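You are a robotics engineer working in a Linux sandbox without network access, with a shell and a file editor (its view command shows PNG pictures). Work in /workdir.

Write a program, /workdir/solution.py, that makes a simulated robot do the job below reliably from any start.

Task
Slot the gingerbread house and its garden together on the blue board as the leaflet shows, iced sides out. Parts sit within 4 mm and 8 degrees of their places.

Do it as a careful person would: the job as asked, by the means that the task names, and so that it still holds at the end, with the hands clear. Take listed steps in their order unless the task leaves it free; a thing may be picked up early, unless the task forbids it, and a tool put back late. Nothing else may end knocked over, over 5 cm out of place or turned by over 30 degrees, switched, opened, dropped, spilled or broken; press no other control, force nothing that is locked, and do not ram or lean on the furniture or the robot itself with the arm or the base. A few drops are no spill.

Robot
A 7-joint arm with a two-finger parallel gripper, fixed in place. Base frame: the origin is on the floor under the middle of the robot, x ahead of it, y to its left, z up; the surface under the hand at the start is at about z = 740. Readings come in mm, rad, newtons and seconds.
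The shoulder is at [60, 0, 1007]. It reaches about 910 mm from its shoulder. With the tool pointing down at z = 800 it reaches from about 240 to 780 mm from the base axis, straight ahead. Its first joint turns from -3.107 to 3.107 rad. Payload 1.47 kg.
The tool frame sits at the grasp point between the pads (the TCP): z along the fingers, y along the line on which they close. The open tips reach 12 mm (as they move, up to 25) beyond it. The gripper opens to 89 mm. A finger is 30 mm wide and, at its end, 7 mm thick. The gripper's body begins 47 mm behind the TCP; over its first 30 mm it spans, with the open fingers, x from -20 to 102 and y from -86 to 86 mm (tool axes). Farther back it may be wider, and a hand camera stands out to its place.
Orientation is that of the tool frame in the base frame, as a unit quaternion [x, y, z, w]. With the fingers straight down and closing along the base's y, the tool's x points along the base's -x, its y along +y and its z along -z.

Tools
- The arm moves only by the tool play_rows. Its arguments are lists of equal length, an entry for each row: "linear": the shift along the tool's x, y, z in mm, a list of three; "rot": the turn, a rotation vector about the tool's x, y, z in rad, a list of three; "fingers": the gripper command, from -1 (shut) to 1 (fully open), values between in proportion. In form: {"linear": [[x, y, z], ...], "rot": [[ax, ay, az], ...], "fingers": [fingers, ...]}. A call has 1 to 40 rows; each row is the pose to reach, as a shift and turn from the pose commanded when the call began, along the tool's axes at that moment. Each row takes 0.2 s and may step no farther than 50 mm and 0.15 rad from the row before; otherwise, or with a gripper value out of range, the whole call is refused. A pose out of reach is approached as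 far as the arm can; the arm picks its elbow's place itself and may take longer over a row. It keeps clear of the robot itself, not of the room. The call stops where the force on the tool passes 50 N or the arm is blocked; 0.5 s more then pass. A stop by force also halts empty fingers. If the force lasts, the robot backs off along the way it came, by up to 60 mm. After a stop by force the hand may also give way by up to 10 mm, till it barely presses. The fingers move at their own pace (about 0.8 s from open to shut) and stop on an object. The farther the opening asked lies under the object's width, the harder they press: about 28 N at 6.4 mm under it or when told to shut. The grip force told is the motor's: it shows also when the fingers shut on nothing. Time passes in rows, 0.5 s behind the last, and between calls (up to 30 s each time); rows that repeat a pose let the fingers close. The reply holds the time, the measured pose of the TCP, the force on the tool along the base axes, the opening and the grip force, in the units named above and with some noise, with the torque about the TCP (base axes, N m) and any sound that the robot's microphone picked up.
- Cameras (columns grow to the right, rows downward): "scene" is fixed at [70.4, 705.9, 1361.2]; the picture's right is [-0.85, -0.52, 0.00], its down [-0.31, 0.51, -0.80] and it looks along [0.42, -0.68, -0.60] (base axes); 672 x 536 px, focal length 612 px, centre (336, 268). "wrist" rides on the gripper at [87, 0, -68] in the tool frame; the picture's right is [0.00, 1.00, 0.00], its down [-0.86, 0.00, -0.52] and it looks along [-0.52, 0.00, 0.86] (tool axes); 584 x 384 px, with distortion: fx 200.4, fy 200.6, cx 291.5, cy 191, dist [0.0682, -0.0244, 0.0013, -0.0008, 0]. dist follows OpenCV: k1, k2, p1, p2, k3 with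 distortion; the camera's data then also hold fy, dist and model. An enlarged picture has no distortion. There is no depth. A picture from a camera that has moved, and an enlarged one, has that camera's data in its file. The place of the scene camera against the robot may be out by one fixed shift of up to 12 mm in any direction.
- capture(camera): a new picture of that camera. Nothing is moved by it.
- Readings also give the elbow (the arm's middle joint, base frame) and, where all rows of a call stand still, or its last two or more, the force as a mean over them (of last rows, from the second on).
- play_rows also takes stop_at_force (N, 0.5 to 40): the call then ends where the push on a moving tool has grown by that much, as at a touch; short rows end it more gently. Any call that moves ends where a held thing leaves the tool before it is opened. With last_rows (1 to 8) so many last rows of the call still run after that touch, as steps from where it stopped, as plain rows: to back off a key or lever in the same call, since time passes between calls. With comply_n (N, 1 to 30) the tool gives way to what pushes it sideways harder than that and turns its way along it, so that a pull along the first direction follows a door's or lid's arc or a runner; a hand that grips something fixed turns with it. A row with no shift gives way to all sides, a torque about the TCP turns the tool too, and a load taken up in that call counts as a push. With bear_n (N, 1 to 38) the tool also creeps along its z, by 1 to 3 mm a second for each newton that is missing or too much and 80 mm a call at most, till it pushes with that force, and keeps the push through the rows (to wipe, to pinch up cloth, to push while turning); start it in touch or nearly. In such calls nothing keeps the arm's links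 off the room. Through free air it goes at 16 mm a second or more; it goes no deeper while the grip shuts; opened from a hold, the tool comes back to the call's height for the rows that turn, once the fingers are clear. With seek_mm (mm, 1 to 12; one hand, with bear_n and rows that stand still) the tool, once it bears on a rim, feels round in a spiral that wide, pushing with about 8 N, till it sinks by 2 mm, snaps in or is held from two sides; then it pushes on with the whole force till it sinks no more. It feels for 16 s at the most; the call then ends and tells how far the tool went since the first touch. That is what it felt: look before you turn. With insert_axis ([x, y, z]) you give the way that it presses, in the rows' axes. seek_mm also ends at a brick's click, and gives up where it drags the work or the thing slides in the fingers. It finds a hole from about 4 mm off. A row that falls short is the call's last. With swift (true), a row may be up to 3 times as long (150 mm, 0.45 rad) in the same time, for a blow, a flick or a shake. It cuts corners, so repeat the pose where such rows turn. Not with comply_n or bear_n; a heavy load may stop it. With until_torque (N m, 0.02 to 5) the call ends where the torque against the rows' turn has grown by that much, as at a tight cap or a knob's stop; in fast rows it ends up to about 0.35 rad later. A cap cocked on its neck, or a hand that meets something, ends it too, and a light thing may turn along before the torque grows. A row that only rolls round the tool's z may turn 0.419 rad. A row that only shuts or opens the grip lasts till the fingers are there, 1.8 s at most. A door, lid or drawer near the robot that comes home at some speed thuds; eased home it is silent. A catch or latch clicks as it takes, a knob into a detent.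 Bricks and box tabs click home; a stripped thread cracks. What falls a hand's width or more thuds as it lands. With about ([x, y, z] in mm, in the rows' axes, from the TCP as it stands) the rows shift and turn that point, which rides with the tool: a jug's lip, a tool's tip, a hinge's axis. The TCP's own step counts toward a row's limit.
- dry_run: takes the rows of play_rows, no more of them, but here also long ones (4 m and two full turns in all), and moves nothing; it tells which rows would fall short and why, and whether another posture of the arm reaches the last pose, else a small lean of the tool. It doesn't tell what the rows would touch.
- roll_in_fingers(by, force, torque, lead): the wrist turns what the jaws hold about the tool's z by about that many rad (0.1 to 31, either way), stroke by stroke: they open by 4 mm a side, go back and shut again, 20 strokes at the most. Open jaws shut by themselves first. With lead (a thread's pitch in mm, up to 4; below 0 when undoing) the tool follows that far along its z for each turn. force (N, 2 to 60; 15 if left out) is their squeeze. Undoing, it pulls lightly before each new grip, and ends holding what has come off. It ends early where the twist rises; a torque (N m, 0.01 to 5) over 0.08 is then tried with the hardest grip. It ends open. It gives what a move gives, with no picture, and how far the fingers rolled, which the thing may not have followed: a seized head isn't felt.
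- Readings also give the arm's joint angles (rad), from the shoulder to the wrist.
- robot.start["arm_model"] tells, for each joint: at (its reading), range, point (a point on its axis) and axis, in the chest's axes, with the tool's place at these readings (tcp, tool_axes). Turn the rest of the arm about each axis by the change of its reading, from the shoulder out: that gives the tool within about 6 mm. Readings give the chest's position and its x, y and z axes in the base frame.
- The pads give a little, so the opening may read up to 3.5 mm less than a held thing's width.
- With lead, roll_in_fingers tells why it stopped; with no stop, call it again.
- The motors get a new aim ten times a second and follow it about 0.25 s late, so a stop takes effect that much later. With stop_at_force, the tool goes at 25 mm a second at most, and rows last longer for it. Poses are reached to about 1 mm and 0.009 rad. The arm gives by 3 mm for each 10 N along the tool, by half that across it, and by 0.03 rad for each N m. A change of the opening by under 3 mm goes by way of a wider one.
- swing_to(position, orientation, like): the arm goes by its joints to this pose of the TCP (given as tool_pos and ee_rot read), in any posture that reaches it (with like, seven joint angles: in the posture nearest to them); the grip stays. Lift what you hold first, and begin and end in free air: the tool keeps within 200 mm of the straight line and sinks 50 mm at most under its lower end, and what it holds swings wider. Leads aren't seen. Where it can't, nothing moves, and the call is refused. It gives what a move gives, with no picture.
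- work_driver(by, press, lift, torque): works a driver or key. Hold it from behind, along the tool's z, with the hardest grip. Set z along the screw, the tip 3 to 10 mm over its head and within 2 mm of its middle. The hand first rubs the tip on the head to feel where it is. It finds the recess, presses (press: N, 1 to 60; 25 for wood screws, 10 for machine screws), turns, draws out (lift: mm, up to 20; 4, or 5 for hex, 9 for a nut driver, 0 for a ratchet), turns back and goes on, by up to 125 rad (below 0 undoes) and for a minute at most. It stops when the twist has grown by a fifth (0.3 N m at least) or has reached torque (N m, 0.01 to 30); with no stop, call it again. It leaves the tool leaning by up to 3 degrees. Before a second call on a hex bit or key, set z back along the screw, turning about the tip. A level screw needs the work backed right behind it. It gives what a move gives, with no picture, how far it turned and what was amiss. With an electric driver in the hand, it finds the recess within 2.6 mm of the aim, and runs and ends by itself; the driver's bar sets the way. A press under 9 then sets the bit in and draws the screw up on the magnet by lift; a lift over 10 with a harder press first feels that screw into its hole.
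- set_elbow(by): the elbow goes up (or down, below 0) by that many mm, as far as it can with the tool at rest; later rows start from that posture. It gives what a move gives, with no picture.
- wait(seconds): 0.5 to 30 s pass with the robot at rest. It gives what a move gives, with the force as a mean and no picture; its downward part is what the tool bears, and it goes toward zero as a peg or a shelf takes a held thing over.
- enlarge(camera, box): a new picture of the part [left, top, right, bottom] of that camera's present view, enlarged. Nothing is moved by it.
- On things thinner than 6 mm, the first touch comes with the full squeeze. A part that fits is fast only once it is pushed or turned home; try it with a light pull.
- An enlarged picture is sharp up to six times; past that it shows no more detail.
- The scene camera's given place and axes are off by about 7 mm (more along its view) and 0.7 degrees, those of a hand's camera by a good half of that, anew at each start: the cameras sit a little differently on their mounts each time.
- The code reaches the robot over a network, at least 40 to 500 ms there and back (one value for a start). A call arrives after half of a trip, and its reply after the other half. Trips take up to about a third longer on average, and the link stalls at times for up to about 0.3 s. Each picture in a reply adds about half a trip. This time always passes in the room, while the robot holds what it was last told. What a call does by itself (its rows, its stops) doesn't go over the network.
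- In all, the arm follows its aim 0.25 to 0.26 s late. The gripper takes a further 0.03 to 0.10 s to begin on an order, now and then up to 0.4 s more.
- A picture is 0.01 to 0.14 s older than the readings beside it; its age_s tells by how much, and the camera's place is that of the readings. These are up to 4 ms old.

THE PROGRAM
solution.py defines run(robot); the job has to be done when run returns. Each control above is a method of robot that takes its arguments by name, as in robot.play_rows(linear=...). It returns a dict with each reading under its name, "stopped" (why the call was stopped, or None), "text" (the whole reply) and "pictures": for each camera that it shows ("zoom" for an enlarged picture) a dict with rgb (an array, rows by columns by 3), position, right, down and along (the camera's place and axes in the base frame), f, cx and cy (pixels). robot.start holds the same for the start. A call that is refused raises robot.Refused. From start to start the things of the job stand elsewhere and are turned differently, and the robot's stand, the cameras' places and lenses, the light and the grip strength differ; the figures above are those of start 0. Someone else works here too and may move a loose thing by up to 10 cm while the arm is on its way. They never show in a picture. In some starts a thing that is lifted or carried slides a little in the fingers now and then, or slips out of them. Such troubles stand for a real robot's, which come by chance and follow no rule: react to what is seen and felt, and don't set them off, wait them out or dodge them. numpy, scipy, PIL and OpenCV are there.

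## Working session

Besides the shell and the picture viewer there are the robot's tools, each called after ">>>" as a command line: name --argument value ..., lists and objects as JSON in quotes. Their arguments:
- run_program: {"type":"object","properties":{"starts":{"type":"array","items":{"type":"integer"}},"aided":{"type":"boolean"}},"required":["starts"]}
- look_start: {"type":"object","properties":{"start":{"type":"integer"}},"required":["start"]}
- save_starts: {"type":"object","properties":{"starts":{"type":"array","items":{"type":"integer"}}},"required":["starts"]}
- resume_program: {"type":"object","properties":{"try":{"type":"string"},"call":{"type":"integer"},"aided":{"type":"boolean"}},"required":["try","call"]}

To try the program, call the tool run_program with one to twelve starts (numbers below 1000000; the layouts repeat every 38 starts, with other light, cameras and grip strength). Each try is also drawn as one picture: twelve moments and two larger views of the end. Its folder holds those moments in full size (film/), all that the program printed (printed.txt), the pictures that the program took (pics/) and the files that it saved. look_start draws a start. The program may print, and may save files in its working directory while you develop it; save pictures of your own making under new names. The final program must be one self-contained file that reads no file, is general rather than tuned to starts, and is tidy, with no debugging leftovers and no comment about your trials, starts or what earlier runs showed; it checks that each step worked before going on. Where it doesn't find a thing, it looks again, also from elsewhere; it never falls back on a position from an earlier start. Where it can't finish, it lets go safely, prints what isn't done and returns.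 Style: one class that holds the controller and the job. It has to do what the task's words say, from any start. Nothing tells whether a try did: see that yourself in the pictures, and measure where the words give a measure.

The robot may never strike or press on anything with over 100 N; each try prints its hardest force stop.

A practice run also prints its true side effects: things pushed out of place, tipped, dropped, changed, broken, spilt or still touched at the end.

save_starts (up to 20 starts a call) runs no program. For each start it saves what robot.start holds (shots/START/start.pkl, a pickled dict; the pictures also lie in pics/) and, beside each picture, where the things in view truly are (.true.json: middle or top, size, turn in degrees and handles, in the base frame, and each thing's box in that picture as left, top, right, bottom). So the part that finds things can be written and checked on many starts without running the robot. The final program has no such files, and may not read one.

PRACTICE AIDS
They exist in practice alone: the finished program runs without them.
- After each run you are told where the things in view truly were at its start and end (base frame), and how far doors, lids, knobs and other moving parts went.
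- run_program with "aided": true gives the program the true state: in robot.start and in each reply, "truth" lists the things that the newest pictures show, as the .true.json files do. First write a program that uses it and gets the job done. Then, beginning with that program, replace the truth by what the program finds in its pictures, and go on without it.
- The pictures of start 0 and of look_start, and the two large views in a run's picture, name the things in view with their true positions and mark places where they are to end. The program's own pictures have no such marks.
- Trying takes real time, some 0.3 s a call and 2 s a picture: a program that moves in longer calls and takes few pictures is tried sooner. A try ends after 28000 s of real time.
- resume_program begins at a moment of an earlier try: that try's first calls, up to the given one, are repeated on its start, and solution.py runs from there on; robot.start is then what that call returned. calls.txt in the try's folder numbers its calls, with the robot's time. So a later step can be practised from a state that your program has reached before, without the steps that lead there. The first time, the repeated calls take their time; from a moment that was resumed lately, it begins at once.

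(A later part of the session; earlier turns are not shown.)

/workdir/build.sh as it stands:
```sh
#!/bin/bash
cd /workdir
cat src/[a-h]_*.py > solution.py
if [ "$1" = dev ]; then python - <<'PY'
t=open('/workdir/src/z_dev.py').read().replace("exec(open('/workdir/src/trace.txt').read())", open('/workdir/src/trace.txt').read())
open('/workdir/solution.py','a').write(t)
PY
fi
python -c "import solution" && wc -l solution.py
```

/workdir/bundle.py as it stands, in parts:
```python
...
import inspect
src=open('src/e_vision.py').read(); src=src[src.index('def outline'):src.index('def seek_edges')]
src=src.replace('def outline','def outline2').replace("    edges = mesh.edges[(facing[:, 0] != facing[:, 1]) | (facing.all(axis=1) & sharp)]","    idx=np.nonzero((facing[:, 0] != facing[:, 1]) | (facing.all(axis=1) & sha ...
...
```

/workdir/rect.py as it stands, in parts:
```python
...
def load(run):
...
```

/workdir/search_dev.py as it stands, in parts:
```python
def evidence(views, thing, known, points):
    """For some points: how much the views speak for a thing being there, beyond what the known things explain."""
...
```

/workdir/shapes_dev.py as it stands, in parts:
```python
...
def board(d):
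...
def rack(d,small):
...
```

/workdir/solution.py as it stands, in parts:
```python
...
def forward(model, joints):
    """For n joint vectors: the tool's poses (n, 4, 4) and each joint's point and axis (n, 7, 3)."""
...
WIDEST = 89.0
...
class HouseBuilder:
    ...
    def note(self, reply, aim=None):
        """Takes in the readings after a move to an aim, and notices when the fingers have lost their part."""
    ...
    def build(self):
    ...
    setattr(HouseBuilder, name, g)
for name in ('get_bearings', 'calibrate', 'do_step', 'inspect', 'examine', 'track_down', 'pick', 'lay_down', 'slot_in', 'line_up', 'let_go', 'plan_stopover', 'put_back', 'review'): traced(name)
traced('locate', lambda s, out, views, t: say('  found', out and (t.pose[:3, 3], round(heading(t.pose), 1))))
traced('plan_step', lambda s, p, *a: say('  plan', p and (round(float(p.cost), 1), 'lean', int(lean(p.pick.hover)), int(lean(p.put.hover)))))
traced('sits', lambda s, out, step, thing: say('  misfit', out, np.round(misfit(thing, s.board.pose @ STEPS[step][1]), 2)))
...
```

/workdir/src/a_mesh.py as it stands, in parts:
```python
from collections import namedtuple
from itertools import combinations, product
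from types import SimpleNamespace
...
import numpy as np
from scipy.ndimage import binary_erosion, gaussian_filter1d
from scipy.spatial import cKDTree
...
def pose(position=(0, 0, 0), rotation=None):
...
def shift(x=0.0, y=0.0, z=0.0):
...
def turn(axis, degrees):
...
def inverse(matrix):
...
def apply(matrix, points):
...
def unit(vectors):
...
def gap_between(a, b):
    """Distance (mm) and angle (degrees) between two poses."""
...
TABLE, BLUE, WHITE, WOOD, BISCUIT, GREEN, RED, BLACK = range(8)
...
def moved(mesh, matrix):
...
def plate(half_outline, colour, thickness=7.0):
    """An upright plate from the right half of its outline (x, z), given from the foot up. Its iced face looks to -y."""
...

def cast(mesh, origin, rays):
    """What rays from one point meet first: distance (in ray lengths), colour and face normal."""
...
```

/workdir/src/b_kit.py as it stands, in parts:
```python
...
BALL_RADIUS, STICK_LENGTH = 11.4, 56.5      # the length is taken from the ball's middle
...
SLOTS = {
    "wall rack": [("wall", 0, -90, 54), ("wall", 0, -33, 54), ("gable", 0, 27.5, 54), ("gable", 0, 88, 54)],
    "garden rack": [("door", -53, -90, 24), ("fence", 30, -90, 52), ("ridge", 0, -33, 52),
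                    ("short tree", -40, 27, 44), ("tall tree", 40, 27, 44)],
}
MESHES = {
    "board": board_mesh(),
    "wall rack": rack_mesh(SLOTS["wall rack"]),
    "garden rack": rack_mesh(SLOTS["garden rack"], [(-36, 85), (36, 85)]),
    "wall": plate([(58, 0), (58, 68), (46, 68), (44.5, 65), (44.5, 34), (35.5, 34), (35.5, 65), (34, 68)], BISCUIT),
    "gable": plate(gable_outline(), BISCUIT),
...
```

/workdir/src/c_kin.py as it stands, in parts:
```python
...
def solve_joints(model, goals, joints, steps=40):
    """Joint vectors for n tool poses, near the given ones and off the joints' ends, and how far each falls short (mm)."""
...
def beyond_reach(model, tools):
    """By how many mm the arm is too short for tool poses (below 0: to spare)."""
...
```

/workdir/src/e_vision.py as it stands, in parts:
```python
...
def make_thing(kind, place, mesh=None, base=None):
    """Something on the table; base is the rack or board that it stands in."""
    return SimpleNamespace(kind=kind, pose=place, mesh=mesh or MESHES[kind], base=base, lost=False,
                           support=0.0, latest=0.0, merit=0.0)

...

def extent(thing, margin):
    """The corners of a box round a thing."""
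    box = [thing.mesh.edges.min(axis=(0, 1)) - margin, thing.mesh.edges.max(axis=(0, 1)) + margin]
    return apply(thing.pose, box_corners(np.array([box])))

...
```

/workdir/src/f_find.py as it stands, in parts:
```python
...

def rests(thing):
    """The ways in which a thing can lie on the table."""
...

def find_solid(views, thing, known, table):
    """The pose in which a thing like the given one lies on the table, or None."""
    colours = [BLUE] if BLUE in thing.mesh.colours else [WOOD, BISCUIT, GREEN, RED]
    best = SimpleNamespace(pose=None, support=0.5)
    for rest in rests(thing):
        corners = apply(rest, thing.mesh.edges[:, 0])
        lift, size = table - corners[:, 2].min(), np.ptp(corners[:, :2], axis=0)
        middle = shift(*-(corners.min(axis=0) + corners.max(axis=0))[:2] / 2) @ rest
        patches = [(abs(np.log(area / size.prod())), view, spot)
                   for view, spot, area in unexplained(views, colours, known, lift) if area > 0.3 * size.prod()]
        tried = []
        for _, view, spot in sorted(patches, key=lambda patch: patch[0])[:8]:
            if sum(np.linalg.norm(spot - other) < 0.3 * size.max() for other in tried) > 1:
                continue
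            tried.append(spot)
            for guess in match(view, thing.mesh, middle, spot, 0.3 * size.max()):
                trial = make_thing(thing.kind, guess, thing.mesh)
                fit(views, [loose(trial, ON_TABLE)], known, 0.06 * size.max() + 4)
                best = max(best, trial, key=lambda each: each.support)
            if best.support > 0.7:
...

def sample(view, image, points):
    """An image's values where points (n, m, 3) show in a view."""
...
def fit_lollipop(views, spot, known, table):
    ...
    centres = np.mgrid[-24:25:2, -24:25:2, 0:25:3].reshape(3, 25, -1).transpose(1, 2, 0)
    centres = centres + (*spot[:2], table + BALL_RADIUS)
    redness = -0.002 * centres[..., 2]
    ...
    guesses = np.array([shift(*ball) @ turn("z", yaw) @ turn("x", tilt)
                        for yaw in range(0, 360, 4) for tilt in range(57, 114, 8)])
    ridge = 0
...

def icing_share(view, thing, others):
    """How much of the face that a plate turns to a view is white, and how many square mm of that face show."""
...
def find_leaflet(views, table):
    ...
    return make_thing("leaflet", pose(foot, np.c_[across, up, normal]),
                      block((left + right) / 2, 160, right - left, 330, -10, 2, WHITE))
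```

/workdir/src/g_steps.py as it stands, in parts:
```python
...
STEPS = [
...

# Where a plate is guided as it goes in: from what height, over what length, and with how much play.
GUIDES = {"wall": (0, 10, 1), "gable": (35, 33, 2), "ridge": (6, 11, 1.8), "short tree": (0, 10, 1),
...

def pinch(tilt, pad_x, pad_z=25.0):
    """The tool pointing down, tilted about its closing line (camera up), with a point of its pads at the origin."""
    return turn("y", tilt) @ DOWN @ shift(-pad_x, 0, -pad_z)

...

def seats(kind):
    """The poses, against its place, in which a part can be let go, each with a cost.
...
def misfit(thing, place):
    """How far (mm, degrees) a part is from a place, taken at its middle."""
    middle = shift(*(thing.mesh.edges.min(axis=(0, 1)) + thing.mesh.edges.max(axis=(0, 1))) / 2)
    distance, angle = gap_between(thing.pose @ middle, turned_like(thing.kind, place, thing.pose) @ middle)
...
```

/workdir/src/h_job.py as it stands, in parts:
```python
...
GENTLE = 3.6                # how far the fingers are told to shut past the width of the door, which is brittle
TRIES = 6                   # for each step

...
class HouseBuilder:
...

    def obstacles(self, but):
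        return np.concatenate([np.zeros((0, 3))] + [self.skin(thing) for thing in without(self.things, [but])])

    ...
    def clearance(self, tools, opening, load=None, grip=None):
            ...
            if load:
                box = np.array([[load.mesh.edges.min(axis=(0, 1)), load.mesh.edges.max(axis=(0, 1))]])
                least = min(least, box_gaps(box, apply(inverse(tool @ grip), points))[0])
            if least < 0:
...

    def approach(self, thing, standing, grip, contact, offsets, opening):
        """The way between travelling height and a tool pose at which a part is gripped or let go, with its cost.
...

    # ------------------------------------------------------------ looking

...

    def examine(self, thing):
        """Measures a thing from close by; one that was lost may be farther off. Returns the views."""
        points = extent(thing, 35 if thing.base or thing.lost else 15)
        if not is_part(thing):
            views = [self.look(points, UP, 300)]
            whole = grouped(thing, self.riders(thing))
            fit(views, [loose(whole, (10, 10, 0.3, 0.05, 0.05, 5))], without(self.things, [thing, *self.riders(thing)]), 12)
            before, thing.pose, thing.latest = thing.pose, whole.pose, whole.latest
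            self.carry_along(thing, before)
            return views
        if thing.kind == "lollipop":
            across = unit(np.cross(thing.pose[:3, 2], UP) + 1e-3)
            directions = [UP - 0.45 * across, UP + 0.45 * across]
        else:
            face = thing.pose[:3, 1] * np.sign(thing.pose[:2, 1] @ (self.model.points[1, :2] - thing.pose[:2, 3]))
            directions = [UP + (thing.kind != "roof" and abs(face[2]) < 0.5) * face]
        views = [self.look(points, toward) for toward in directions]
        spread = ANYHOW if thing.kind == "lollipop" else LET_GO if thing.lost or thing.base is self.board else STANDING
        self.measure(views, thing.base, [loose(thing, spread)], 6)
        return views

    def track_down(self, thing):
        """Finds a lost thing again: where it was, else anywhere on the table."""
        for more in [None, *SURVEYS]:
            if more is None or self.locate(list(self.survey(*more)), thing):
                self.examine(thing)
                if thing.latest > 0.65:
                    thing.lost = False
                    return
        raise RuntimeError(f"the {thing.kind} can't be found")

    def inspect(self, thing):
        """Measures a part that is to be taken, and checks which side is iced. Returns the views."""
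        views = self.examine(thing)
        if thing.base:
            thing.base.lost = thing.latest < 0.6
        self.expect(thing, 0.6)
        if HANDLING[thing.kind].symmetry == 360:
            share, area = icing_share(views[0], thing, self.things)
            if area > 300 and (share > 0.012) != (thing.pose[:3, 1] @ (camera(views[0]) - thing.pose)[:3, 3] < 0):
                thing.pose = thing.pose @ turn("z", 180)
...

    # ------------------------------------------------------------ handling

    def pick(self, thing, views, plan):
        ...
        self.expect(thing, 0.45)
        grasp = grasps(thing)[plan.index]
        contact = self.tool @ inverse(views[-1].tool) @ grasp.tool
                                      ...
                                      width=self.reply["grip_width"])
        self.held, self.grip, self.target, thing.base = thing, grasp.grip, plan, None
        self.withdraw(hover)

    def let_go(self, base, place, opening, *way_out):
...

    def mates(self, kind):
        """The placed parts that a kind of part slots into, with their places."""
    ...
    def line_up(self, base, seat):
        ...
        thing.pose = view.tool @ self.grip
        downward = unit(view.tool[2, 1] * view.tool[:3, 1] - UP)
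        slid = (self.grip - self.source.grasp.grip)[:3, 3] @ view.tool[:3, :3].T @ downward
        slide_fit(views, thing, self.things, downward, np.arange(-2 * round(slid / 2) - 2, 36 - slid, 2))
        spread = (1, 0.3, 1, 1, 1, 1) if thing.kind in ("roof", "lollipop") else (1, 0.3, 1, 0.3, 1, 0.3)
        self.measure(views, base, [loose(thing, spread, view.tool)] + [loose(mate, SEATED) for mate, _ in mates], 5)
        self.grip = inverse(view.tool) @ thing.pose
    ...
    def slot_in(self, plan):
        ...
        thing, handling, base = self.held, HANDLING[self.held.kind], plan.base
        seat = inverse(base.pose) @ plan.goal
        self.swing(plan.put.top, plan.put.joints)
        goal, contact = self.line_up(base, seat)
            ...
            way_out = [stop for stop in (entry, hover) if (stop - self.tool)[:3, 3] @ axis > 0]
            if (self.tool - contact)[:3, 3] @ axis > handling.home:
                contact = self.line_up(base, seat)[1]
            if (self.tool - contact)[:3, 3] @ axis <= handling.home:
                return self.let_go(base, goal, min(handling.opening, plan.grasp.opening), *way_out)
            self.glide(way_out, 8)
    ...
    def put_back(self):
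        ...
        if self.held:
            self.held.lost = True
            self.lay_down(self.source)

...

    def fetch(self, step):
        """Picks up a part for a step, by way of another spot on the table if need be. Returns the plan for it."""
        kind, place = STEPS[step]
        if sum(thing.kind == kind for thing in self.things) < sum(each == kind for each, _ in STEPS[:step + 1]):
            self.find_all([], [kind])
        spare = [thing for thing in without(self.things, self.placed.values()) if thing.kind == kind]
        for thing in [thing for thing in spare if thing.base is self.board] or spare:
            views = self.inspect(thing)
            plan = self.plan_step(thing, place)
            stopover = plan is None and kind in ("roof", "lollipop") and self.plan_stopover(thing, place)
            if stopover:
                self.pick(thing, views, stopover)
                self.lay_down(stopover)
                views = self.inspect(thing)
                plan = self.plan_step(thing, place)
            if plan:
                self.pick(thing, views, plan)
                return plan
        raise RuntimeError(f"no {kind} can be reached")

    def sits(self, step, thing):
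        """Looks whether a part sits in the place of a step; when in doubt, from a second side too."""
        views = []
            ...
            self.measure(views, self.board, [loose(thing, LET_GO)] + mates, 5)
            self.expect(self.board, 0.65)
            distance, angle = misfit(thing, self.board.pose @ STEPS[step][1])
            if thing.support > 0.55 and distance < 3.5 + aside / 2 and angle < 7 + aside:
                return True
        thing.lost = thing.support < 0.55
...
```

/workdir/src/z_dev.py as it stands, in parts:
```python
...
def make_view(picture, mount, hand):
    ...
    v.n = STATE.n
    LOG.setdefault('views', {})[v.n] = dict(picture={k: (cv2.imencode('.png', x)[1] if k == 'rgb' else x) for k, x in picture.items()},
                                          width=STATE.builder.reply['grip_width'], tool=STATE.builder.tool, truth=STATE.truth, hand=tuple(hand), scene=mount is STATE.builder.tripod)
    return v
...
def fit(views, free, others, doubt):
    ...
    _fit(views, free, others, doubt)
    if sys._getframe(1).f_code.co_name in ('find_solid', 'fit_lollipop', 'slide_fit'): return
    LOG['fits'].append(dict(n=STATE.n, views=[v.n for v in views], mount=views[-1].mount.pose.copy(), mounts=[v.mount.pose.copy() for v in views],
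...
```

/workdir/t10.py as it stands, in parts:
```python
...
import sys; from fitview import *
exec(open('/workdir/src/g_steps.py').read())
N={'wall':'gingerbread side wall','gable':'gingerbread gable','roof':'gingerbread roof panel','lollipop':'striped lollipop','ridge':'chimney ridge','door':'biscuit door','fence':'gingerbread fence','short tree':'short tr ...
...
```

```bash
cd /workdir; python - <<'E'
import re
def sub(path, old, new, count=1):
    s=open(path).read(); assert s.count(old)>=1, (path, old); open(path,'w').write(s.replace(old,new,count))
def between(path, a, b, new):
    s=open(path).read(); i=s.index(a); k=s.index(b,i) if b else len(s); open(path,'w').write(s[:i]+new+s[k:])
open('ed.py','w').write('''def sub(path, old, new, count=1):
    path='/workdir/src/'+path; s=open(path).read(); assert s.count(old)>=1, (path, old); open(path,'w').write(s.replace(old,new,count))
def between(path, a, b, new):
    path='/workdir/src/'+path; s=open(path).read(); i=s.index(a); k=s.index(b,i) if b else len(s); open(path,'w').write(s[:i]+new+s[k:])
''')
from ed import *
sub('a_mesh.py','from itertools','from functools import lru_cache\nfrom itertools')
sub('a_mesh.py','binary_erosion, gaussian_filter1d','binary_erosion, gaussian_filter, gaussian_filter1d, maximum_filter')
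sub('a_mesh.py','def cast(mesh','''def bounds(mesh):
    """The lowest and the highest corner of the box round a mesh."""
    return np.array([mesh.edges.min(axis=(0, 1)), mesh.edges.max(axis=(0, 1))])


def lattice(low, high, spacing):
    """Evenly spaced points that fill a box."""
    return np.stack(np.mgrid[tuple(slice(a, b, spacing) for a, b in zip(low, high))], axis=-1)


def cast(mesh''')
sub('e_vision.py','''    box = [thing.mesh.edges.min(axis=(0, 1)) - margin, thing.mesh.edges.max(axis=(0, 1)) + margin]
    return apply(thing.pose, box_corners(np.array([box])))''','''    return apply(thing.pose, box_corners(bounds(thing.mesh)[None] + [[-margin], [margin]]))''')
sub('g_steps.py','shift(*(thing.mesh.edges.min(axis=(0, 1)) + thing.mesh.edges.max(axis=(0, 1))) / 2)','shift(*bounds(thing.mesh).mean(axis=0))')
sub('h_job.py','''                box = np.array([[load.mesh.edges.min(axis=(0, 1)), load.mesh.edges.max(axis=(0, 1))]])
                least = min(least, box_gaps(box, apply''','''                least = min(least, box_gaps(bounds(load.mesh)[None], apply''')
open('src/b_kit.py','a').write('''

def plate_frame(kind):
    """A frame in the middle plane of a flat part, with its y across that plane."""
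    return shift(z=3.5) @ turn("x", 90) if kind == "roof" else np.eye(4)
''')
# ---- finding
between('f_find.py','def rests(','def sample(','''def find_solid(views, thing, known, table):
    """The pose in which a thing like the given one stands on the table, or None."""
    colours = [BLUE] if BLUE in thing.mesh.colours else [WOOD, BISCUIT, GREEN, RED]
    low, high = bounds(thing.mesh)
    size, middle = (high - low)[:2], shift(*-(low + high)[:2] / 2)
    patches = [(abs(np.log(area / size.prod())), view, spot)
               for view, spot, area in unexplained(views, colours, known, table - low[2]) if area > 0.3 * size.prod()]
    best, tried = SimpleNamespace(pose=None, support=0.5), []
    for _, view, spot in sorted(patches, key=lambda patch: patch[0])[:8]:
        if best.support <= 0.7 and sum(np.linalg.norm(spot - other) < 0.3 * size.max() for other in tried) < 2:
            tried.append(spot)
            for guess in match(view, thing.mesh, middle, spot, 0.3 * size.max()):
                trial = make_thing(thing.kind, guess, thing.mesh)
                fit(views, [loose(trial, ON_TABLE)], known, 0.06 * size.max() + 4)
                best = max(best, trial, key=lambda each: each.support)
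    return best.pose


''')
sub('f_find.py','centres = centres + (*spot[:2], table + BALL_RADIUS)','centres = centres + (*spot[:2], max(spot[2] - 14, table + BALL_RADIUS))')
sub('f_find.py','''for yaw in range(0, 360, 4) for tilt in range(57, 114, 8)])''','''for yaw in range(0, 360, 4) for tilt in range(1, 180, 8)
                        if ball[2] - STICK_LENGTH * np.cos(np.radians(tilt)) > table - 20])''')
sub('f_find.py','def icing_share(','''def evidence(view, thing, known, points):
    """For some points: whether a view speaks for (1) or against (-1) a thing being there, given the known things."""
    labels, own = colour_map(view)[::2, ::2], list(set(thing.mesh.colours) - {WHITE})
    depths, due, kernel = np.full(labels.shape, np.inf), np.zeros(labels.shape, np.uint8), np.ones((3, 3), np.uint8)
    for mesh in world_mesh(known) + [view.hand]:
        rows, columns = np.nonzero(shadow_map(view, [mesh])[::2, ::2])
        depth, colours, _ = cast(mesh, *rays_through(view, 2 * np.c_[columns, rows]))
        nearer = depth < depths[rows, columns]
        depths[rows[nearer], columns[nearer]] = depth[nearer]
        due[rows[nearer], columns[nearer]] = np.isin(colours[nearer], own + [BLACK])
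    seen = cv2.morphologyEx(np.isin(labels, own).astype(np.uint8), cv2.MORPH_CLOSE, kernel)
    gains = np.where(seen, 1.0 - cv2.dilate(due, kernel), -1.0 * (labels != BLACK)).astype(np.float32)
    pixels, depth = project(view, points)
    columns, rows = np.moveaxis((np.clip(pixels, 0, view.size - 2) / 2).round().astype(int), -1, 0)
    return gains[rows, columns] * (in_picture(view, pixels) & (depth > 20) & (depth < depths[rows, columns] + 3))


def likely_spots(views, thing, known, table):
    """The spots over the table where some views suggest a thing, the likeliest first."""
    points = lattice((150, -700, table + 4), (REACH, 700, table + 170), 6)
    gains = np.maximum(sum(evidence(view, thing, known, points) for view in views) - 1, 0)
    gains = gaussian_filter(gains, np.ptp(thing.mesh.edges[..., 0]) / 30, mode="constant")
    peaks = (gains == maximum_filter(gains, 15)) & (gains > max(0.2 * gains.max(), 0.01))
    return points[peaks][np.argsort(-gains[peaks])][:3]


def climb(scores, turns, middles, chance):
    """Improves many poses by random steps and drops the worst as it goes. Returns the rest, the best first."""
    best = scores(turns, middles)
    for k, stride in enumerate(np.geomspace(12, 0.8, 260)):
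        steps = chance.normal(size=(len(best), 6)) * stride * (chance.random((len(best), 6)) < 0.6)
        new_turns, new_middles = Rotation.from_rotvec(steps[:, 3:] / 25).as_matrix() @ turns, middles + steps[:, :3] / 2
        new = scores(new_turns, new_middles)
        better = new > best
        turns[better], middles[better], best[better] = new_turns[better], new_middles[better], new[better]
        keep = np.argsort(-best)[:max(200, int(1500 * 0.98 ** k))]
        turns, middles, best = turns[keep], middles[keep], best[keep]
    return list(map(pose, middles, turns))


def fit_plate(views, thing, spot, known, table):
    """The likeliest flat part like the given one that lies or leans anyhow near a spot."""
    chance, spacing, low = np.random.default_rng(0), 2.5, np.r_[spot[:2] - 110, table]
    points = lattice(low, low + (220, 220, 190), spacing)
    gains = np.stack([gaussian_filter(evidence(view, thing, known, points), 0.7) for view in views], axis=-1)
    odds = np.maximum(gains.sum(axis=-1), 0).ravel().astype(float) ** 3 + 1e-9
    gains = np.pad(gains, [(1, 1)] * 3 + [(0, 0)], constant_values=-1)
    skin = surface_points(thing.mesh, 5)
    probes = chance.permutation(skin)[:200] - skin.mean(axis=0)
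    sights = unit(np.array([camera(view)[:3, 3] - spot for view in views]))

    def scores(turns, middles):
        cells = ((probes @ turns.transpose(0, 2, 1) + middles[:, None] - low) / spacing + 1.5).astype(int)
        shares = gains[tuple(np.moveaxis(np.clip(cells, 0, np.array(gains.shape[:3]) - 1), -1, 0))].mean(axis=1)
        return (shares * (0.15 + np.abs(turns @ plate_frame(thing.kind)[:3, 1] @ sights.T))).sum(axis=1)

    middles = points.reshape(-1, 3)[chance.choice(odds.size, 6000, p=odds / odds.sum())]
    guesses = []
    for guess in climb(scores, Rotation.from_quat(chance.normal(size=(6000, 4))).as_matrix(), middles, chance):
        if len(guesses) < 10 and all(cKDTree(apply(other, skin - skin.mean(axis=0))).query(apply(guess, probes))[0].max() > 10
                                     for other in guesses):
            guesses.append(guess)
    trials = [make_thing(thing.kind, guess @ shift(*-skin.mean(axis=0))) for guess in guesses]
    for trial in trials:
        fit(views, [loose(trial, ANYHOW)], known, 6)
    return max(trials, key=lambda trial: trial.merit)


def icing_share(''')
sub('f_find.py','-10, 2, WHITE))','-10, 2, BLACK))')
# ---- grasps
between('g_steps.py','\n\ndef pinch(','def seats(','''
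# Opposite edges by which a flat part can be held: their distance, the room for the fingers, the closing line's turn
# from x, and points (x, z) midway between them.
EDGES = {
    "wall": [(68, 10, 90, [(0, 34), (-20, 34), (20, 34)]), (71, 2, 0, [(0, 54)]), (13.5, 2, 0, [(-51.25, 54), (51.25, 54)])],
    "gable": [(71, 2, 0, [(0, z) for z in (15, 23, 27)]), (15.5, 2, 0, list(product((-52.25, 52.25), (15, 23, 27))))],
    "door": [(30, 10, 0, [(0, 25), (0, 30)]), (50, 10, 90, [(0, 25)])],
    "ridge": [(24, 12, 0, [(0, 48), (0, 54)]), (68, 10, 90, [(0, 34)]), (36, 10, 90, [(-32, 18), (32, 18)])],
    "roof": [(76, 8, 0, [(0, 0), (0, -25), (0, 25)])],
    "short tree": [(52, 12, 0, [(0, 30)]), (60, 10, 90, [(-10, 30), (10, 30)])],
    "tall tree": [(52, 12, 0, [(0, 30)]), (40, 14, 0, [(0, 52)])],
    "fence": [(72, 10, 0, [(0, 20), (0, 26)]), (40, 10, 90, [(-9, 20), (9, 20)])],
}


def pinch(tilt, pad_x, pad_z=25.0):
    """The tool pointing down, tilted about its closing line (camera up), with a point of its pads at the origin."""
    return turn("y", tilt) @ DOWN @ shift(-pad_x, 0, -pad_z)


def uphill(tool):
    """The steepest way up between the pads."""
    return unit(UP - tool[2, 1] * tool[:3, 1])


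@lru_cache
def rescue_holds(kind):
    """Holds on a flat part that has fallen, in its own frame: (tool, cost, width, opening, way back along the tool)."""
    frame, holds = plate_frame(kind), []
    face = np.insert(lattice((-70, -70), (70, 110), 2).reshape(-1, 2), 1, 0, axis=1)
    face = face[cast(moved(MESHES[kind], inverse(frame)), (0, 9000, 0), face - (0, 9000, 0))[0] < np.inf]
    middle = face.mean(axis=0)
    for angle, aside, depth in product(range(0, 360, 15), (0, -18, 18, -36, 36), (26, 14)):
        axes = shift(*middle) @ turn("y", angle) @ shift(aside)
        x, _, z = apply(inverse(axes), face).T
        z = z[np.abs(x) < 15]
        if len(z) and (z > z.max() - depth).sum() > 50:
            cost = np.hypot(aside, z.max() - depth) / 40 + 10 / depth
            holds.append((axes @ shift(z=z.max() - depth) @ pinch(0, 0), cost, 7, 17, 0))
    for width, room, angle, points in EDGES[kind]:
        for (x, z), side, yaw, tilt, gap in product(points, (-90, 90), (-90, 90), range(0, 61, 15), (-4, 1, 2.2)):
            axes = shift(x, 0, z) @ turn("y", angle) @ turn("x", side) @ turn("z", yaw) @ shift(z=gap - 3.5)
            cost = 1 + np.linalg.norm((x, 0, z) - middle) / 30 + 3 / room + max(gap / 4, 2 * gap - 2)
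            holds.append((axes @ pinch(tilt, -16 * (tilt > 0), tip_depth(width)), cost, width, width + room, 14))
    return [(frame @ tool, *rest) for tool, *rest in holds]


def grasps(thing, rescue):
    """The ways to grip a part as it stands; for a rescue also those that only do to set it down elsewhere."""
    handling, at, found = HANDLING[thing.kind], thing.pose, []

    def add(tool, cost, width=handling.width, opening=handling.opening, back=0, seat=at, lift=None, twin_cost=0.0):
        release = min(opening, handling.opening) if lift is None else opening
        lift = (seat[:3, 2] if seat[2, 2] > 0.7 else UP) if lift is None else lift
        for each, extra in ((tool, 0.0), (tool @ turn("z", 180), twin_cost)):
            found.append(SimpleNamespace(tool=each, grip=inverse(each) @ seat, width=width, opening=opening,
                                         release=release, lift=60 * lift, back=shift(z=-back), cost=cost + extra))

    if thing.kind == "lollipop":
        ball = shift(*at[:3, 3]) @ turn("z", np.degrees(np.arctan2(at[1, 2], at[0, 2])))
        seat = ball @ turn("y", np.degrees(np.arccos(np.clip(at[2, 2], -1, 1))))
        for skew, tilt in product((-12, 12, *range(-75, 90, 25), 90, -120, 120, -150, 150, 180), range(-48, 57, 8)):
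            add(ball @ turn("z", skew) @ pinch(tilt, -9.7 * np.sign(tilt), 18.7 - 2 * (tilt == 0)),
                abs(skew) / 25 * (at[2, 2] <= 0.7), seat=seat)
        # Where the ball lies against something: by the stick, or with one finger higher than the other.
        for along, tilt in product((24, 31, 38), (0, -12, 12, -24, 24)):
            stick = pose(apply(seat, (0, 0, -along)), ball[:3, :3])
            add(stick @ pinch(tilt, -10 * np.sign(tilt), 21.5 + abs(tilt) / 12), 4, 5, 12, seat=seat)
        for skew, roll in product((0, -12, 12, -25, 25), (-14, 14)):
            add(ball @ turn("z", skew) @ turn("x", roll) @ pinch(0, 0, 21.6), 6 + abs(skew) / 25, opening=29, seat=seat)
    elif thing.kind == "roof":
        for yaw, (tilt, pad_x, rise) in product(range(0, 360, 15), ((0, 0, 0), (12, -8, 1.5), (24, -11.5, 1.7), (35, -12.5, 2))):
            add(at @ turn("z", yaw) @ shift(z=handling.tips + rise) @ pinch(tilt, pad_x), tilt / 30)
    elif thing.kind == "door":
        for tilt, rise in ((17, 0), (24, 2)):
            add(at @ shift(0, 3.5, handling.tips + rise) @ turn("z", 90) @ pinch(-tilt, -16), rise / 4, twin_cost=1.0)
    else:
        # A plate beyond the arm's upright reach is tipped toward it, within the play of its rails.
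        for tip, tilt, rise in product((0, -4, 4, -8, 8, -11, 11, -13, 13), (0, -10, 10, -20, 20, -30, 30),
                                       (0, 5, 10) if thing.kind == "wall" else (0,)):
            seat = at @ shift(z=5) @ turn("x", tip) @ shift(z=-5)
            add(seat @ shift(-0.2 * tilt, 0, handling.tips + rise + 0.27 * abs(tilt)) @ pinch(tilt, 0),
                abs(tilt) / 40 + rise / 10 + abs(tip) / 3, seat=seat,
                opening=handling.opening + 2 * thing.mesh.edges[..., 2].max() * np.sin(np.radians(abs(tip))))
    if rescue and thing.kind in EDGES:
        for tool, cost, width, opening, back in rescue_holds(thing.kind):
            add(at @ tool, 2 + cost, width, opening, back, lift=uphill(at @ tool))
    return found


def rests(kind):
    """The poses in which a part lies on level ground round the origin, with its foot toward +x."""
    if kind == "roof":
        return [np.eye(4)]
    if kind == "lollipop":
        return [shift(z=BALL_RADIUS) @ turn("y", -81) @ turn("z", 180)]
    middle = bounds(MESHES[kind]).mean(axis=0)
    return [shift(z=3.5) @ turn("y", -90) @ turn("z", yaw) @ shift(*-middle) for yaw in (90, -90)]


def tipped(mesh, rest, bearing, angle):
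    """A pose in which a mesh lies on the ground, raised about its farthest edge in one direction."""
    axes = turn("z", bearing)
    x, _, z = apply(inverse(axes) @ rest, mesh.edges[:, 0]).T
    hinge = axes @ shift(x[z < z.min() + 4].max(), 0, z.min())
    return hinge @ turn("y", angle) @ inverse(hinge) @ rest


''')
sub('g_steps.py','''# Where a plate is guided''','''# Where a part can be let go: in the board or a rack or, with no base, on the table.
Goal = namedtuple("Goal", "pose cost base")

# Where a plate is guided''')
E
grep -n "rests\|plan_step\|plan_stopover" src/*.py src/trace.txt | cut -c1-100; python --version
```

```text
src/g_steps.py:133:def rests(kind):
src/h_job.py:203:    def plan_step(self, thing, place):
src/h_job.py:221:    def plan_stopover(self, thing, place):
src/h_job.py:228:            onward = others.query(self.skin(thing))[0].min() > 15 and self.plan_ste
src/h_job.py:561:            plan = self.plan_step(thing, place)
src/h_job.py:562:            stopover = plan is None and kind in ("roof", "lollipop") and self.plan_
src/h_job.py:567:                plan = self.plan_step(thing, place)
src/trace.txt:1:for name in ('get_bearings', 'calibrate', 'do_step', 'inspect', 'examine', 'track_do
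src/trace.txt:3:traced('plan_step', lambda s, p, *a: say('  plan', p and (round(float(p.cost), 1), '
Python 3.13.15
```

```bash
cd /workdir; python - <<'E'
from ed import *
H='h_job.py'
sub(H,'TRIES = 6  ','TRIES = 8  ')
between(H,'    def approach(','    # ------------------------------------------------------------ looking','''    def approach(self, thing, standing, grasp, offsets, opening):
        """The way between travelling height and where a part in some pose is gripped or let go, with its cost.

        The offsets (in the base frame) are the corners of the first stretch; the last of them is where the hand hovers.
        """
        contact = standing @ inverse(grasp.grip)
        corners = [contact] + [shift(*offset) @ contact @ grasp.back for offset in [(0, 0, 0), *offsets]]
        near = [shift(*(k * (b - a)[:3, 3] / 4)) @ a for a, b in zip(corners, corners[1:]) for k in range(4)
                if not np.allclose(a, b)]
        way = SimpleNamespace(cost=np.inf, hover=corners[-1])
        with supposing(thing, standing):
            gap = self.clearance(near, opening)
            if gap > 3:
                rise = self.rise(way.hover, thing, grasp.grip)
                way.top = (corners + rise)[-1]
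                gap = min(gap, self.clearance([way.hover] + rise, opening),
                          self.clearance(rise[1:] + [way.top], opening, thing, grasp.grip) + 3)
        if gap > 3:
            joints, cost = posture(self.model, contact)
            above, short = solve_joints(self.model, np.array([way.hover, way.top]), [joints, joints])
            if short.max() < 1.5:
                way.cost, way.joints = cost + 0.5 * max(0, 10 - gap), above[1]
        return way

    def strain(self, tools, offsets):
        """A first guess at the cost of tool poses, each with the way up from it; infinite out of reach."""
        raised = tools.copy()
        raised[:, :3, 3] += offsets
        spare = -np.maximum(beyond_reach(self.model, tools), beyond_reach(self.model, raised))
        return np.where((spare > 5) & (lean(tools) < 62), (lean(tools) / 35) ** 2 + np.maximum(0, 25 - spare) / 15, np.inf)

    def plan(self, thing, goals):
        """The best way to take a part to one of some goals; None if there is none."""
        if not goals:
            return None
        rescue = goals[0].base is not self.board
        options, pairs = grasps(thing, rescue), []
        places, extras = np.array([goal.pose for goal in goals]), np.array([goal.cost for goal in goals])
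        hovers = np.array([entry_offsets(thing.kind, goal.pose)[-1] if goal.base else 60 * UP for goal in goals])
        strains = self.strain(np.array([grasp.tool for grasp in options]), np.array([grasp.lift for grasp in options]))
        for index, grasp in enumerate(options):
            if strains[index] < np.inf and (rescue or thing.kind != "lollipop" or grasp.grip[0, 2] < -0.3):
                costs = strains[index] + grasp.cost + extras + self.strain(places @ inverse(grasp.grip), hovers)
                pairs += [(costs[k], index, k) for k in np.argsort(costs)[:24] if costs[k] < np.inf]
        picks, best = {}, SimpleNamespace(cost=np.inf)
        for cost, index, k in sorted(pairs):
            grasp, (place, _, base) = options[index], goals[k]
            if cost >= best.cost - 1:
                break
            if index not in picks:
                picks[index] = self.approach(thing, grasp.tool @ grasp.grip, grasp, [grasp.lift], grasp.opening)
            cost += picks[index].cost
            if cost < best.cost - 1:
                offsets = entry_offsets(thing.kind, place) if base else [60 * uphill(place @ inverse(grasp.grip))]
                put = self.approach(thing, place, grasp, offsets, grasp.release)
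                if cost + put.cost < best.cost:
                    best = SimpleNamespace(cost=cost + put.cost, index=index, grasp=grasp, base=base, goal=place,
                                           pick=picks[index], put=put)
        return best if best.cost < np.inf else None

    def free_slots(self, thing):
        """The goals in the racks where there is room for a plate."""
        others = cKDTree(self.obstacles(thing, is_part))
        goals = [Goal(rack.pose @ shift(x, y), 0.0, rack) for rack in self.things if thing.kind not in ("roof", "lollipop")
                 for _, x, y, _ in SLOTS.get(rack.kind, ())]
        return [goal for goal in goals if others.query(self.skin(make_thing(thing.kind, goal.pose)))[0].min() > 10]

    def free_rests(self, thing):
        """Yields poses in which a part can lie on bare table among the kit, the handiest first."""
        spots = lattice((280, -500), (720, 501), 15).reshape(-1, 2)
        outline_of_kit = cv2.convexHull(np.array(self.ground, np.float32))
        spots = spots[[cv2.pointPolygonTest(outline_of_kit, spot.tolist(), True) > 20 for spot in spots]]
        others = cKDTree(self.obstacles(thing)[:, :2])
        room = others.query(spots)[0]
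        merit = np.minimum(room, 130) - np.abs(np.linalg.norm(spots - self.model.points[1, :2], axis=1) - 450) / 6
        chosen = []
        for k in np.argsort(-merit):
            if room[k] > 40 and len(chosen) < 6 and all(np.linalg.norm(spots[k] - other) > 80 for other in chosen):
                chosen.append(spots[k])
        for spot, yaw, rest in product(chosen, (0, -45, 45, -90, 90), rests(thing.kind)):
            rest = shift(*spot, self.table + 0.3) @ turn("z", np.degrees(np.arctan2(spot[1], spot[0])) + yaw) @ rest
            if others.query(self.skin(make_thing(thing.kind, rest))[:, :2])[0].min() > 15:
                yield rest

    def plan_move(self, thing, place):
        """The best way to take a part to its place; else to a rack, or else to a spot on the table, from where it
        can be taken on."""
        final = [Goal(self.board.pose @ place @ seat, cost, self.board) for seat, cost in seats(thing.kind)]
        if plan := self.plan(thing, final):
            return plan
        slots = []
        for goal in self.free_slots(thing):
            with supposing(thing, goal.pose):
                if onward := self.plan(thing, final):
                    slots += [Goal(goal.pose @ turn("z", yaw), onward.cost / 3, goal.base) for yaw in (0, 180)]
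        if plan := self.plan(thing, slots):
            return plan
        for rest in self.free_rests(thing):
            with supposing(thing, rest):
                onward = self.plan(thing, slots or final)
            tips = [Goal(tipped(thing.mesh, rest, bearing, angle), 2 + angle / 20, None)
                    for bearing, angle in product(range(0, 360, 30), (20, 40, 60))]
            if onward and (plan := self.plan(thing, [Goal(rest, 0.0, None)] + tips)):
                return plan
        return None

''')
sub(H,'''    def obstacles(self, but):
        return np.concatenate([np.zeros((0, 3))] + [self.skin(thing) for thing in without(self.things, [but])])''',
'''    def obstacles(self, but, which=None):
        """Points all over the things, or over those that pass a test, but for one of them."""
        return np.concatenate([np.zeros((0, 3)), *map(self.skin, filter(which, without(self.things, [but])))])''')
sub('e_vision.py','def extent(','''@contextmanager
def supposing(thing, place):
    """Lets a thing stand elsewhere for a while."""
    actual, thing.pose = thing.pose, place
    try:
        yield
    finally:
        thing.pose = actual


def extent(''')
sub('a_mesh.py','from functools','from contextlib import contextmanager\nfrom functools')
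between(H,'    def examine(','    # ------------------------------------------------------------ handling','''    def examine(self, thing):
        """Measures a thing from close by; one that was lost may be farther off. Returns the views."""
        points = extent(thing, 35 if thing.base or thing.lost else 15)
        if not is_part(thing):
            views = [self.look(points, UP, 300)]
            whole = grouped(thing, self.riders(thing))
            fit(views, [loose(whole, (10, 10, 0.3, 0.05, 0.05, 5))], without(self.things, [thing, *self.riders(thing)]), 12)
            before, thing.pose, thing.latest = thing.pose, whole.pose, whole.latest
            self.carry_along(thing, before)
            return views
        homeward = np.r_[unit(self.model.points[1, :2] - thing.pose[:2, 3]), 0]
        if thing.kind == "lollipop":
            toward, along = UP, thing.pose[:3, 2]
        else:
            face = (thing.pose @ plate_frame(thing.kind))[:3, 1]
            toward = along = UP + face * np.sign(face @ (UP + 0.25 * homeward))
        across = unit(np.cross(along + 0.1 * homeward, UP))
        views = [self.look(points, unit(toward) + aside * across) for aside in ((0,) if thing.base else (-0.45, 0.45))]
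        racked = thing.base and thing.base is not self.board and not thing.lost
        self.measure(views, thing.base, [loose(thing, ANYHOW if thing.kind == "lollipop" else STANDING if racked else LET_GO)], 6)
        return views

    def search(self, views, thing):
        """Looks from all sides at the spots where some views suggest a part. Tells whether it was found there."""
        known = without(self.things, [thing])
        for spot in likely_spots(views, thing, known, self.table):
            points = spot + box_corners(np.array([[(-1, -1, -0.3), (1, 1, 0.3)]])) * (25 + np.ptp(bounds(thing.mesh), axis=0).max() / 2)
            outward = np.degrees(np.arctan2(spot[1], spot[0]))
            close = [self.look(points, apply(turn("z", outward + bearing), (0.7, 0, 1))) for bearing in (135, 45, -45, -135)]
            found = (fit_lollipop(close, spot, known, self.table) if thing.kind == "lollipop"
                     else fit_plate(close, thing, spot, known, self.table))
            if found.support > 0.55:
                thing.pose, thing.base = found.pose, None
                return True
        return False

    def track_down(self, thing):
        """Finds a lost thing again: where it was, else anywhere on the table."""
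        views = self.examine(thing)
        found = thing.latest > 0.65
        for more in SURVEYS:
            if not found:
                views += self.survey(*more)
                found = (self.search(views, thing) if is_part(thing)
                         else self.locate(views[-len(more[-1]):], thing) and self.examine(thing) and thing.latest > 0.65)
        if not found:
            raise RuntimeError(f"the {thing.kind} can't be found")
        thing.lost = False

    def check_icing(self, view, thing):
        """Turns the pose of a part round if its iced side isn't the one supposed."""
        if HANDLING[thing.kind].symmetry == 360:
            share, area = icing_share(view, thing, self.things)
            if area > 300 and (share > 0.012) != (thing.pose[:3, 1] @ (camera(view) - thing.pose)[:3, 3] < 0):
                thing.pose = thing.pose @ turn("z", 180)

    def inspect(self, thing):
        """Measures a part that is to be taken. Returns the views."""
        if thing.lost:
            self.track_down(thing)
        views = self.examine(thing)
        if thing.base:
            thing.base.lost = thing.latest < 0.6
        self.expect(thing, 0.6 if thing.base else 0.45)
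        self.check_icing(views[0], thing)
        return views

''')
between(H,'        grasp = grasps(thing)[plan.index]','    def mates(','''        grasp = grasps(thing, rescue=True)[plan.index]
        contact = self.tool @ inverse(views[-1].tool) @ grasp.tool
        hover, close = (shift(*grasp.lift * share) @ contact @ grasp.back for share in (1, 0.1))
        self.follow([hover, close, contact], (10, 5, 2), stop_at_force=5)
        if gap_between(self.aim, contact)[0] > 2.5:
            self.withdraw(self.aim @ grasp.back, hover)
            raise RuntimeError(f"the fingers met something on the way to the {thing.kind}")
        self.set_fingers(grasp.width - GENTLE if thing.kind == "door" else 0.0)
        if self.reply["gripper_force"] < 3 or not grasp.width / 2 < self.reply["grip_width"] < grasp.width + 3:
            self.set_fingers(grasp.opening)
            self.withdraw(self.aim @ grasp.back, hover)
            raise RuntimeError(f"the fingers didn't shut on the {thing.kind}")
        self.source = SimpleNamespace(base=thing.base, goal=grasp.tool @ grasp.grip, put=plan.pick, grasp=grasp,
                                      width=self.reply["grip_width"])
        self.held, self.grip, self.target, thing.base = thing, grasp.grip, plan, None
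        self.withdraw(shift(*grasp.lift) @ contact)

    def let_go(self, plan, place, *way_out):
        self.held.pose, self.held.base = place, plan.base
        self.held = self.grip = None
        self.set_fingers(plan.grasp.release)
        self.withdraw(*(stop @ plan.grasp.back for stop in (self.aim, *way_out)))

    def lay_down(self, plan):
        """Lowers the held part at a plan's goal until it touches, and lets it go."""
        contact = plan.goal @ inverse(self.grip)
        up = uphill(contact)
        self.swing(plan.put.top, plan.put.joints)
        self.come_down(shift(*60 * up) @ contact)
        self.follow([shift(*15 * up) @ contact, contact], (5, 2), stop_at_force=3)
        self.held.lost = True
        self.let_go(plan, plan.goal, shift(*60 * up) @ contact)

''')
sub(H,'''        downward = unit(view.tool[2, 1] * view.tool[:3, 1] - UP)
''','''        downward = -uphill(view.tool)
''')
sub(H,'''        spread = (1, 0.3, 1, 1, 1, 1) if thing.kind in ("roof", "lollipop") else (1, 0.3, 1, 0.3, 1, 0.3)
''','''        spread = ((2, 0.5, 2, 2, 8, 2) if base is not self.board
                  else (1, 0.3, 1, 1, 1, 1) if thing.kind in ("roof", "lollipop") else (1, 0.3, 1, 0.3, 1, 0.3))
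''')
sub(H,'''        seat = inverse(base.pose) @ plan.goal
''','''        seat, home = inverse(base.pose) @ plan.goal, handling.home if base is self.board else 7
''')
sub(H,'@ axis > handling.home','@ axis > home')
sub(H,'''@ axis <= handling.home:
                return self.let_go(base, goal, min(handling.opening, plan.grasp.opening), *way_out)''','''@ axis <= home:
                return self.let_go(plan, goal, *way_out)''')
sub(H,'''            self.held.lost = True
            self.lay_down(self.source)''','''            self.lay_down(self.source)''')
between(H,'    def fetch(','    def sits(','''    def fetch(self, step):
        """Picks up a part for a step, by way of the table and a rack if need be. Returns the plan for it."""
        kind, place = STEPS[step]
        if sum(thing.kind == kind for thing in self.things) < sum(each == kind for each, _ in STEPS[:step + 1]):
            self.find_all([], [kind])
        spare = [thing for thing in without(self.things, self.placed.values()) if thing.kind == kind]
        for thing in sorted(spare, key=lambda thing: not thing.handled):
            for _ in range(4):
                views = self.inspect(thing)
                plan = self.plan_move(thing, place)
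                if plan is None:
                    break
                self.pick(thing, views, plan)
                if plan.base is self.board:
                    return plan
                if plan.base:
                    self.slot_in(plan)
                else:
                    self.lay_down(plan)
        raise RuntimeError(f"no {kind} can be reached")

''')
sub(H,'''plan, None
        self.withdraw(shift''','''plan, None
        thing.handled = True
        self.withdraw(shift''')
sub('e_vision.py','lost=False,\n','lost=False, handled=False,\n')
sub(H,'''            self.expect(self.board, 0.65)
            distance, angle = misfit''','''            self.expect(self.board, 0.65)
            if thing.support > 0.55:
                self.check_icing(view, thing)
            distance, angle = misfit''')
t=open('src/trace.txt').read()
t=t.replace("'plan_stopover', ","").replace("traced('plan_step', lambda s, p, *a: say('  plan', p and (round(float(p.cost), 1), 'lean', int(lean(p.pick.hover)), int(lean(p.put.hover)))))",
"traced('plan_move', lambda s, p, *a: say('  plan', describe(p)))\ntraced('search', lambda s, out, views, t: say('  found', out, t.pose[:3, 3], 'normal', (t.pose @ plate_frame(t.kind))[:3, 1], truth_gap(t)))")
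t+='''
def describe(p):
    return p and f"{p.cost:.1f} to {p.base.kind if p.base else p.goal[:2, 3].round()} w {p.grasp.width} open {p.grasp.opening:.0f} back {p.grasp.back[2, 3]} at {inverse(p.grasp.grip)[:3, 3].round()} lean {lean(p.pick.hover):.0f} {lean(p.put.hover):.0f}"
_icing_share = icing_share
def icing_share(view, thing, others):
    share, area = _icing_share(view, thing, others)
    say('    icing', thing.kind, '%.3f %.0f' % (share, area), 'expected', thing.pose[:3, 1] @ (camera(view) - thing.pose)[:3, 3] < 0)
    return share, area
_fit_plate = fit_plate
def fit_plate(views, thing, spot, known, table):
    t = _fit_plate(views, thing, spot, known, table)
    LOG.setdefault('searches', []).append(dict(views=[v.n for v in views], mount=views[0].mount.pose.copy(), kind=thing.kind, spot=spot, table=table, pose=t.pose,
        known=[(k.kind, k.pose.copy()) for k in known if k.kind != 'leaflet']))
    say('    fit_plate', spot, 'sup %.2f merit %.0f' % (t.support, t.merit), truth_gap(t))
    return t
_plan_move = HouseBuilder.plan_move
def plan_move(self, thing, place):
    if thing.handled:
        LOG.setdefault('plans', []).append(dict(n=STATE.n, things=[(t.kind, t.pose.copy(), tuple(t.mesh) if t.kind == 'leaflet' else None, t is thing) for t in self.things],
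            place=place, ground=list(self.ground), table=self.table, model=vars(self.model)))
    return _plan_move(self, thing, place)
HouseBuilder.plan_move = plan_move
'''
open('src/trace.txt','w').write(t)
sub('z_dev.py',"('find_solid', 'fit_lollipop', 'slide_fit')","('find_solid', 'fit_lollipop', 'slide_fit', 'fit_plate')")
E
./build.sh dev
cat > t16.py <<'E'
# offline: parts lying flat at random free spots -> how many legs?
from t5 import *
def describe(p):
    return p and f"{p.cost:.1f} to {p.base.kind if p.base else p.goal[:2, 3].round()} w {p.grasp.width} at {inverse(p.grasp.grip)[:3, 3].round()} lean {lean(p.pick.hover):.0f} {lean(p.put.hover):.0f}"
rng=np.random.default_rng(int(sys.argv[1]))
for s in map(int,sys.argv[2:]):
    start=pickle.load(open(f'shots/{s}/start.pkl','rb'))
    B=HouseBuilder(SimpleNamespace(start=start)); B.things=layout(s); B.board=[t for t in B.things if t.kind=='board'][0]
    B.ground=[p for t in B.things for p in apply(t.pose,t.mesh.edges[:,0])[:,:2].tolist()]
    done=[]
    for step,(kind,place) in enumerate(STEPS):
        c=[t for t in B.things if t.kind==kind and not any(t is d for d in done)]
        if not c: continue
        th=c[0]; P=B.board.pose@place
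        if kind!='lollipop' and step not in (1,3,7):
            tree=cKDTree(B.obstacles(th)[:,:2])
            for _ in range(300):
                a=rng.random(); xy=a*th.pose[:2,3]+(1-a)*P[:2,3]+rng.normal(size=2)*60
                R=shift(*xy,740)@turn('z',rng.random()*360)@rests(kind)[0]
                if kind=='roof':
                    R=R@[turn('y',212),turn('x',201)][rng.integers(2)]; R=shift(z=740-apply(R,th.mesh.edges[:,0])[:,2].min())@R
                if tree.query(B.skin(make_thing(kind,R))[:,:2])[0].min()>3: break
            th.pose=R; t1=time.time(); p=B.plan_move(th,place)
            print(s,kind,xy.round(),describe(p),'%.0fs'%(time.time()-t1),flush=True)
        th.pose=P; done.append(th)
E
timeout 550 python t16.py 0 1 & timeout 550 python t16.py 1 3 > /tmp/o3; wait; cat /tmp/o3
```

```text
1901 solution.py
1 wall [378. 143.] 15.8 to wall rack w 71 at [  0. -22.  56.] lean 45 45 1s
1 gable [374.  47.] 15.8 to wall rack w 71 at [ -0. -22.  29.] lean 45 45 5s
1 door [ 523. -151.] 5.7 to [ 405. -321.] w 30 at [  0. -23.  25.] lean 0 0 4s
1 ridge [727. -17.] 10.9 to garden rack w 24 at [  0. -27.  55.] lean 45 45 1s
1 roof [439. 409.] 13.4 to [386. 477.] w 76 at [  0. -32. -11.] lean 39 61 1s
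1 short tree [ 686. -159.] 8.2 to wall rack w 52 at [  0. -25.  35.] lean 45 45 2s
1 tall tree [656. -96.] 6.4 to [443. 491.] w 52 at [  0. -23.  40.] lean 15 15 3s
1 fence [ 399. -239.] 11.4 to garden rack w 72 at [  0. -22.  27.] lean 45 45 4s
3 wall [335. 163.] 16.3 to wall rack w 71 at [  0. -22.  56.] lean 45 45 2s
3 gable [414. 355.] 15.6 to wall rack w 71 at [ -0. -22.  29.] lean 45 45 6s
3 door [ 604. -177.] 11.5 to wall rack w 30 at [  0. -27.  36.] lean 45 45 3s
3 ridge [ 671. -174.] 11.8 to wall rack w 24 at [  0. -27.  53.] lean 30 60 2s
3 roof [745. 244.] 16.5 to [703.  50.] w 7 at [40. 48.  4.] lean 59 30 1s
3 short tree [ 735. -274.] 4.1 to [ 465. -507.] w 52 at [  0. -23.  40.] lean 15 15 2s
3 tall tree [ 663. -156.] 8.1 to garden rack w 52 at [  0. -25.  35.] lean 45 45 1s
3 fence [ 366. -369.] 8.7 to wall rack w 72 at [  0. -20.  28.] lean 60 30 3s
```

```bash
cd /workdir; python - <<'E'
from ed import *
sub('z_dev.py',"cv2.imencode('.png', x)[1]","cv2.imencode('.jpg', x, [cv2.IMWRITE_JPEG_QUALITY, 96, cv2.IMWRITE_JPEG_SAMPLING_FACTOR, cv2.IMWRITE_JPEG_SAMPLING_FACTOR_444])[1]")
sub('z_dev.py',"hand=tuple(hand)","hand=tuple(x.astype(np.float32) for x in hand)")
open('src/drop.txt','w').write('''
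DROPS = SimpleNamespace(done=set(), chance=None, share=SHARE)
_slot_in = HouseBuilder.slot_in
def slot_in(self, plan):
    if DROPS.chance is None:
        DROPS.chance = np.random.default_rng(int(abs(self.robot.start['pictures']['scene']['position'][0]) * 1000) + SEED)
    step, chance = len(self.placed), DROPS.chance
    if plan.base is self.board and step not in DROPS.done:
        DROPS.done.add(step)
        if chance.random() < DROPS.share:
            phase = chance.choice(['lift', 'swing', 'swing', 'top', 'down'])
            drift = np.zeros(3)
            if phase == 'lift':
                self.come_down(shift(z=chance.uniform(0, 70)) @ self.source.put.hover); drift = 12 * UP
            elif phase == 'swing':
                joints = self.joints + chance.uniform(0.15, 0.8) * (plan.put.joints - self.joints)
                self.swing(forward(self.model, joints)[0][0], joints); drift = 25 * unit((plan.put.top - self.tool)[:3, 3]) * (1, 1, 0)
            else:
                self.swing(plan.put.top, plan.put.joints)
                if phase == 'down': self.come_down(shift(z=chance.uniform(10, 50)) @ plan.put.hover)
            say('DROP', self.held.kind, phase, self.tool[:3, 3])
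            rows = [(self.aim[:3, :3].T @ drift * k).tolist() for k in (1, 2, 3)]
            self.opening = self.source.width + 9
            self.robot.play_rows(linear=rows, rot=[[0, 0, 0]] * 3, fingers=[2 * self.opening / WIDEST - 1] * 3)
            self.note(self.robot.wait(seconds=1))
    return _slot_in(self, plan)
HouseBuilder.slot_in = slot_in
''')
open('build.sh','w').write('''#!/bin/bash
# ./build.sh [dev [SHARE SEED]]
cd /workdir
cat src/[a-h]_*.py > solution.py
if [ "$1" = dev ]; then SHARE=$2 SEED=$3 python - <<'PY'
import os
extra=open('/workdir/src/trace.txt').read()
if os.environ['SHARE']: extra+=open('/workdir/src/drop.txt').read().replace('SHARE',os.environ['SHARE']).replace('SEED',os.environ['SEED'] or '0')
t=open('/workdir/src/z_dev.py').read().replace("exec(open('/workdir/src/trace.txt').read())", extra)
open('/workdir/solution.py','a').write(t)
PY
fi
python -c "import solution" && wc -l solution.py
''')
E
./build.sh dev 1.0 0
```

```text
1928 solution.py
```

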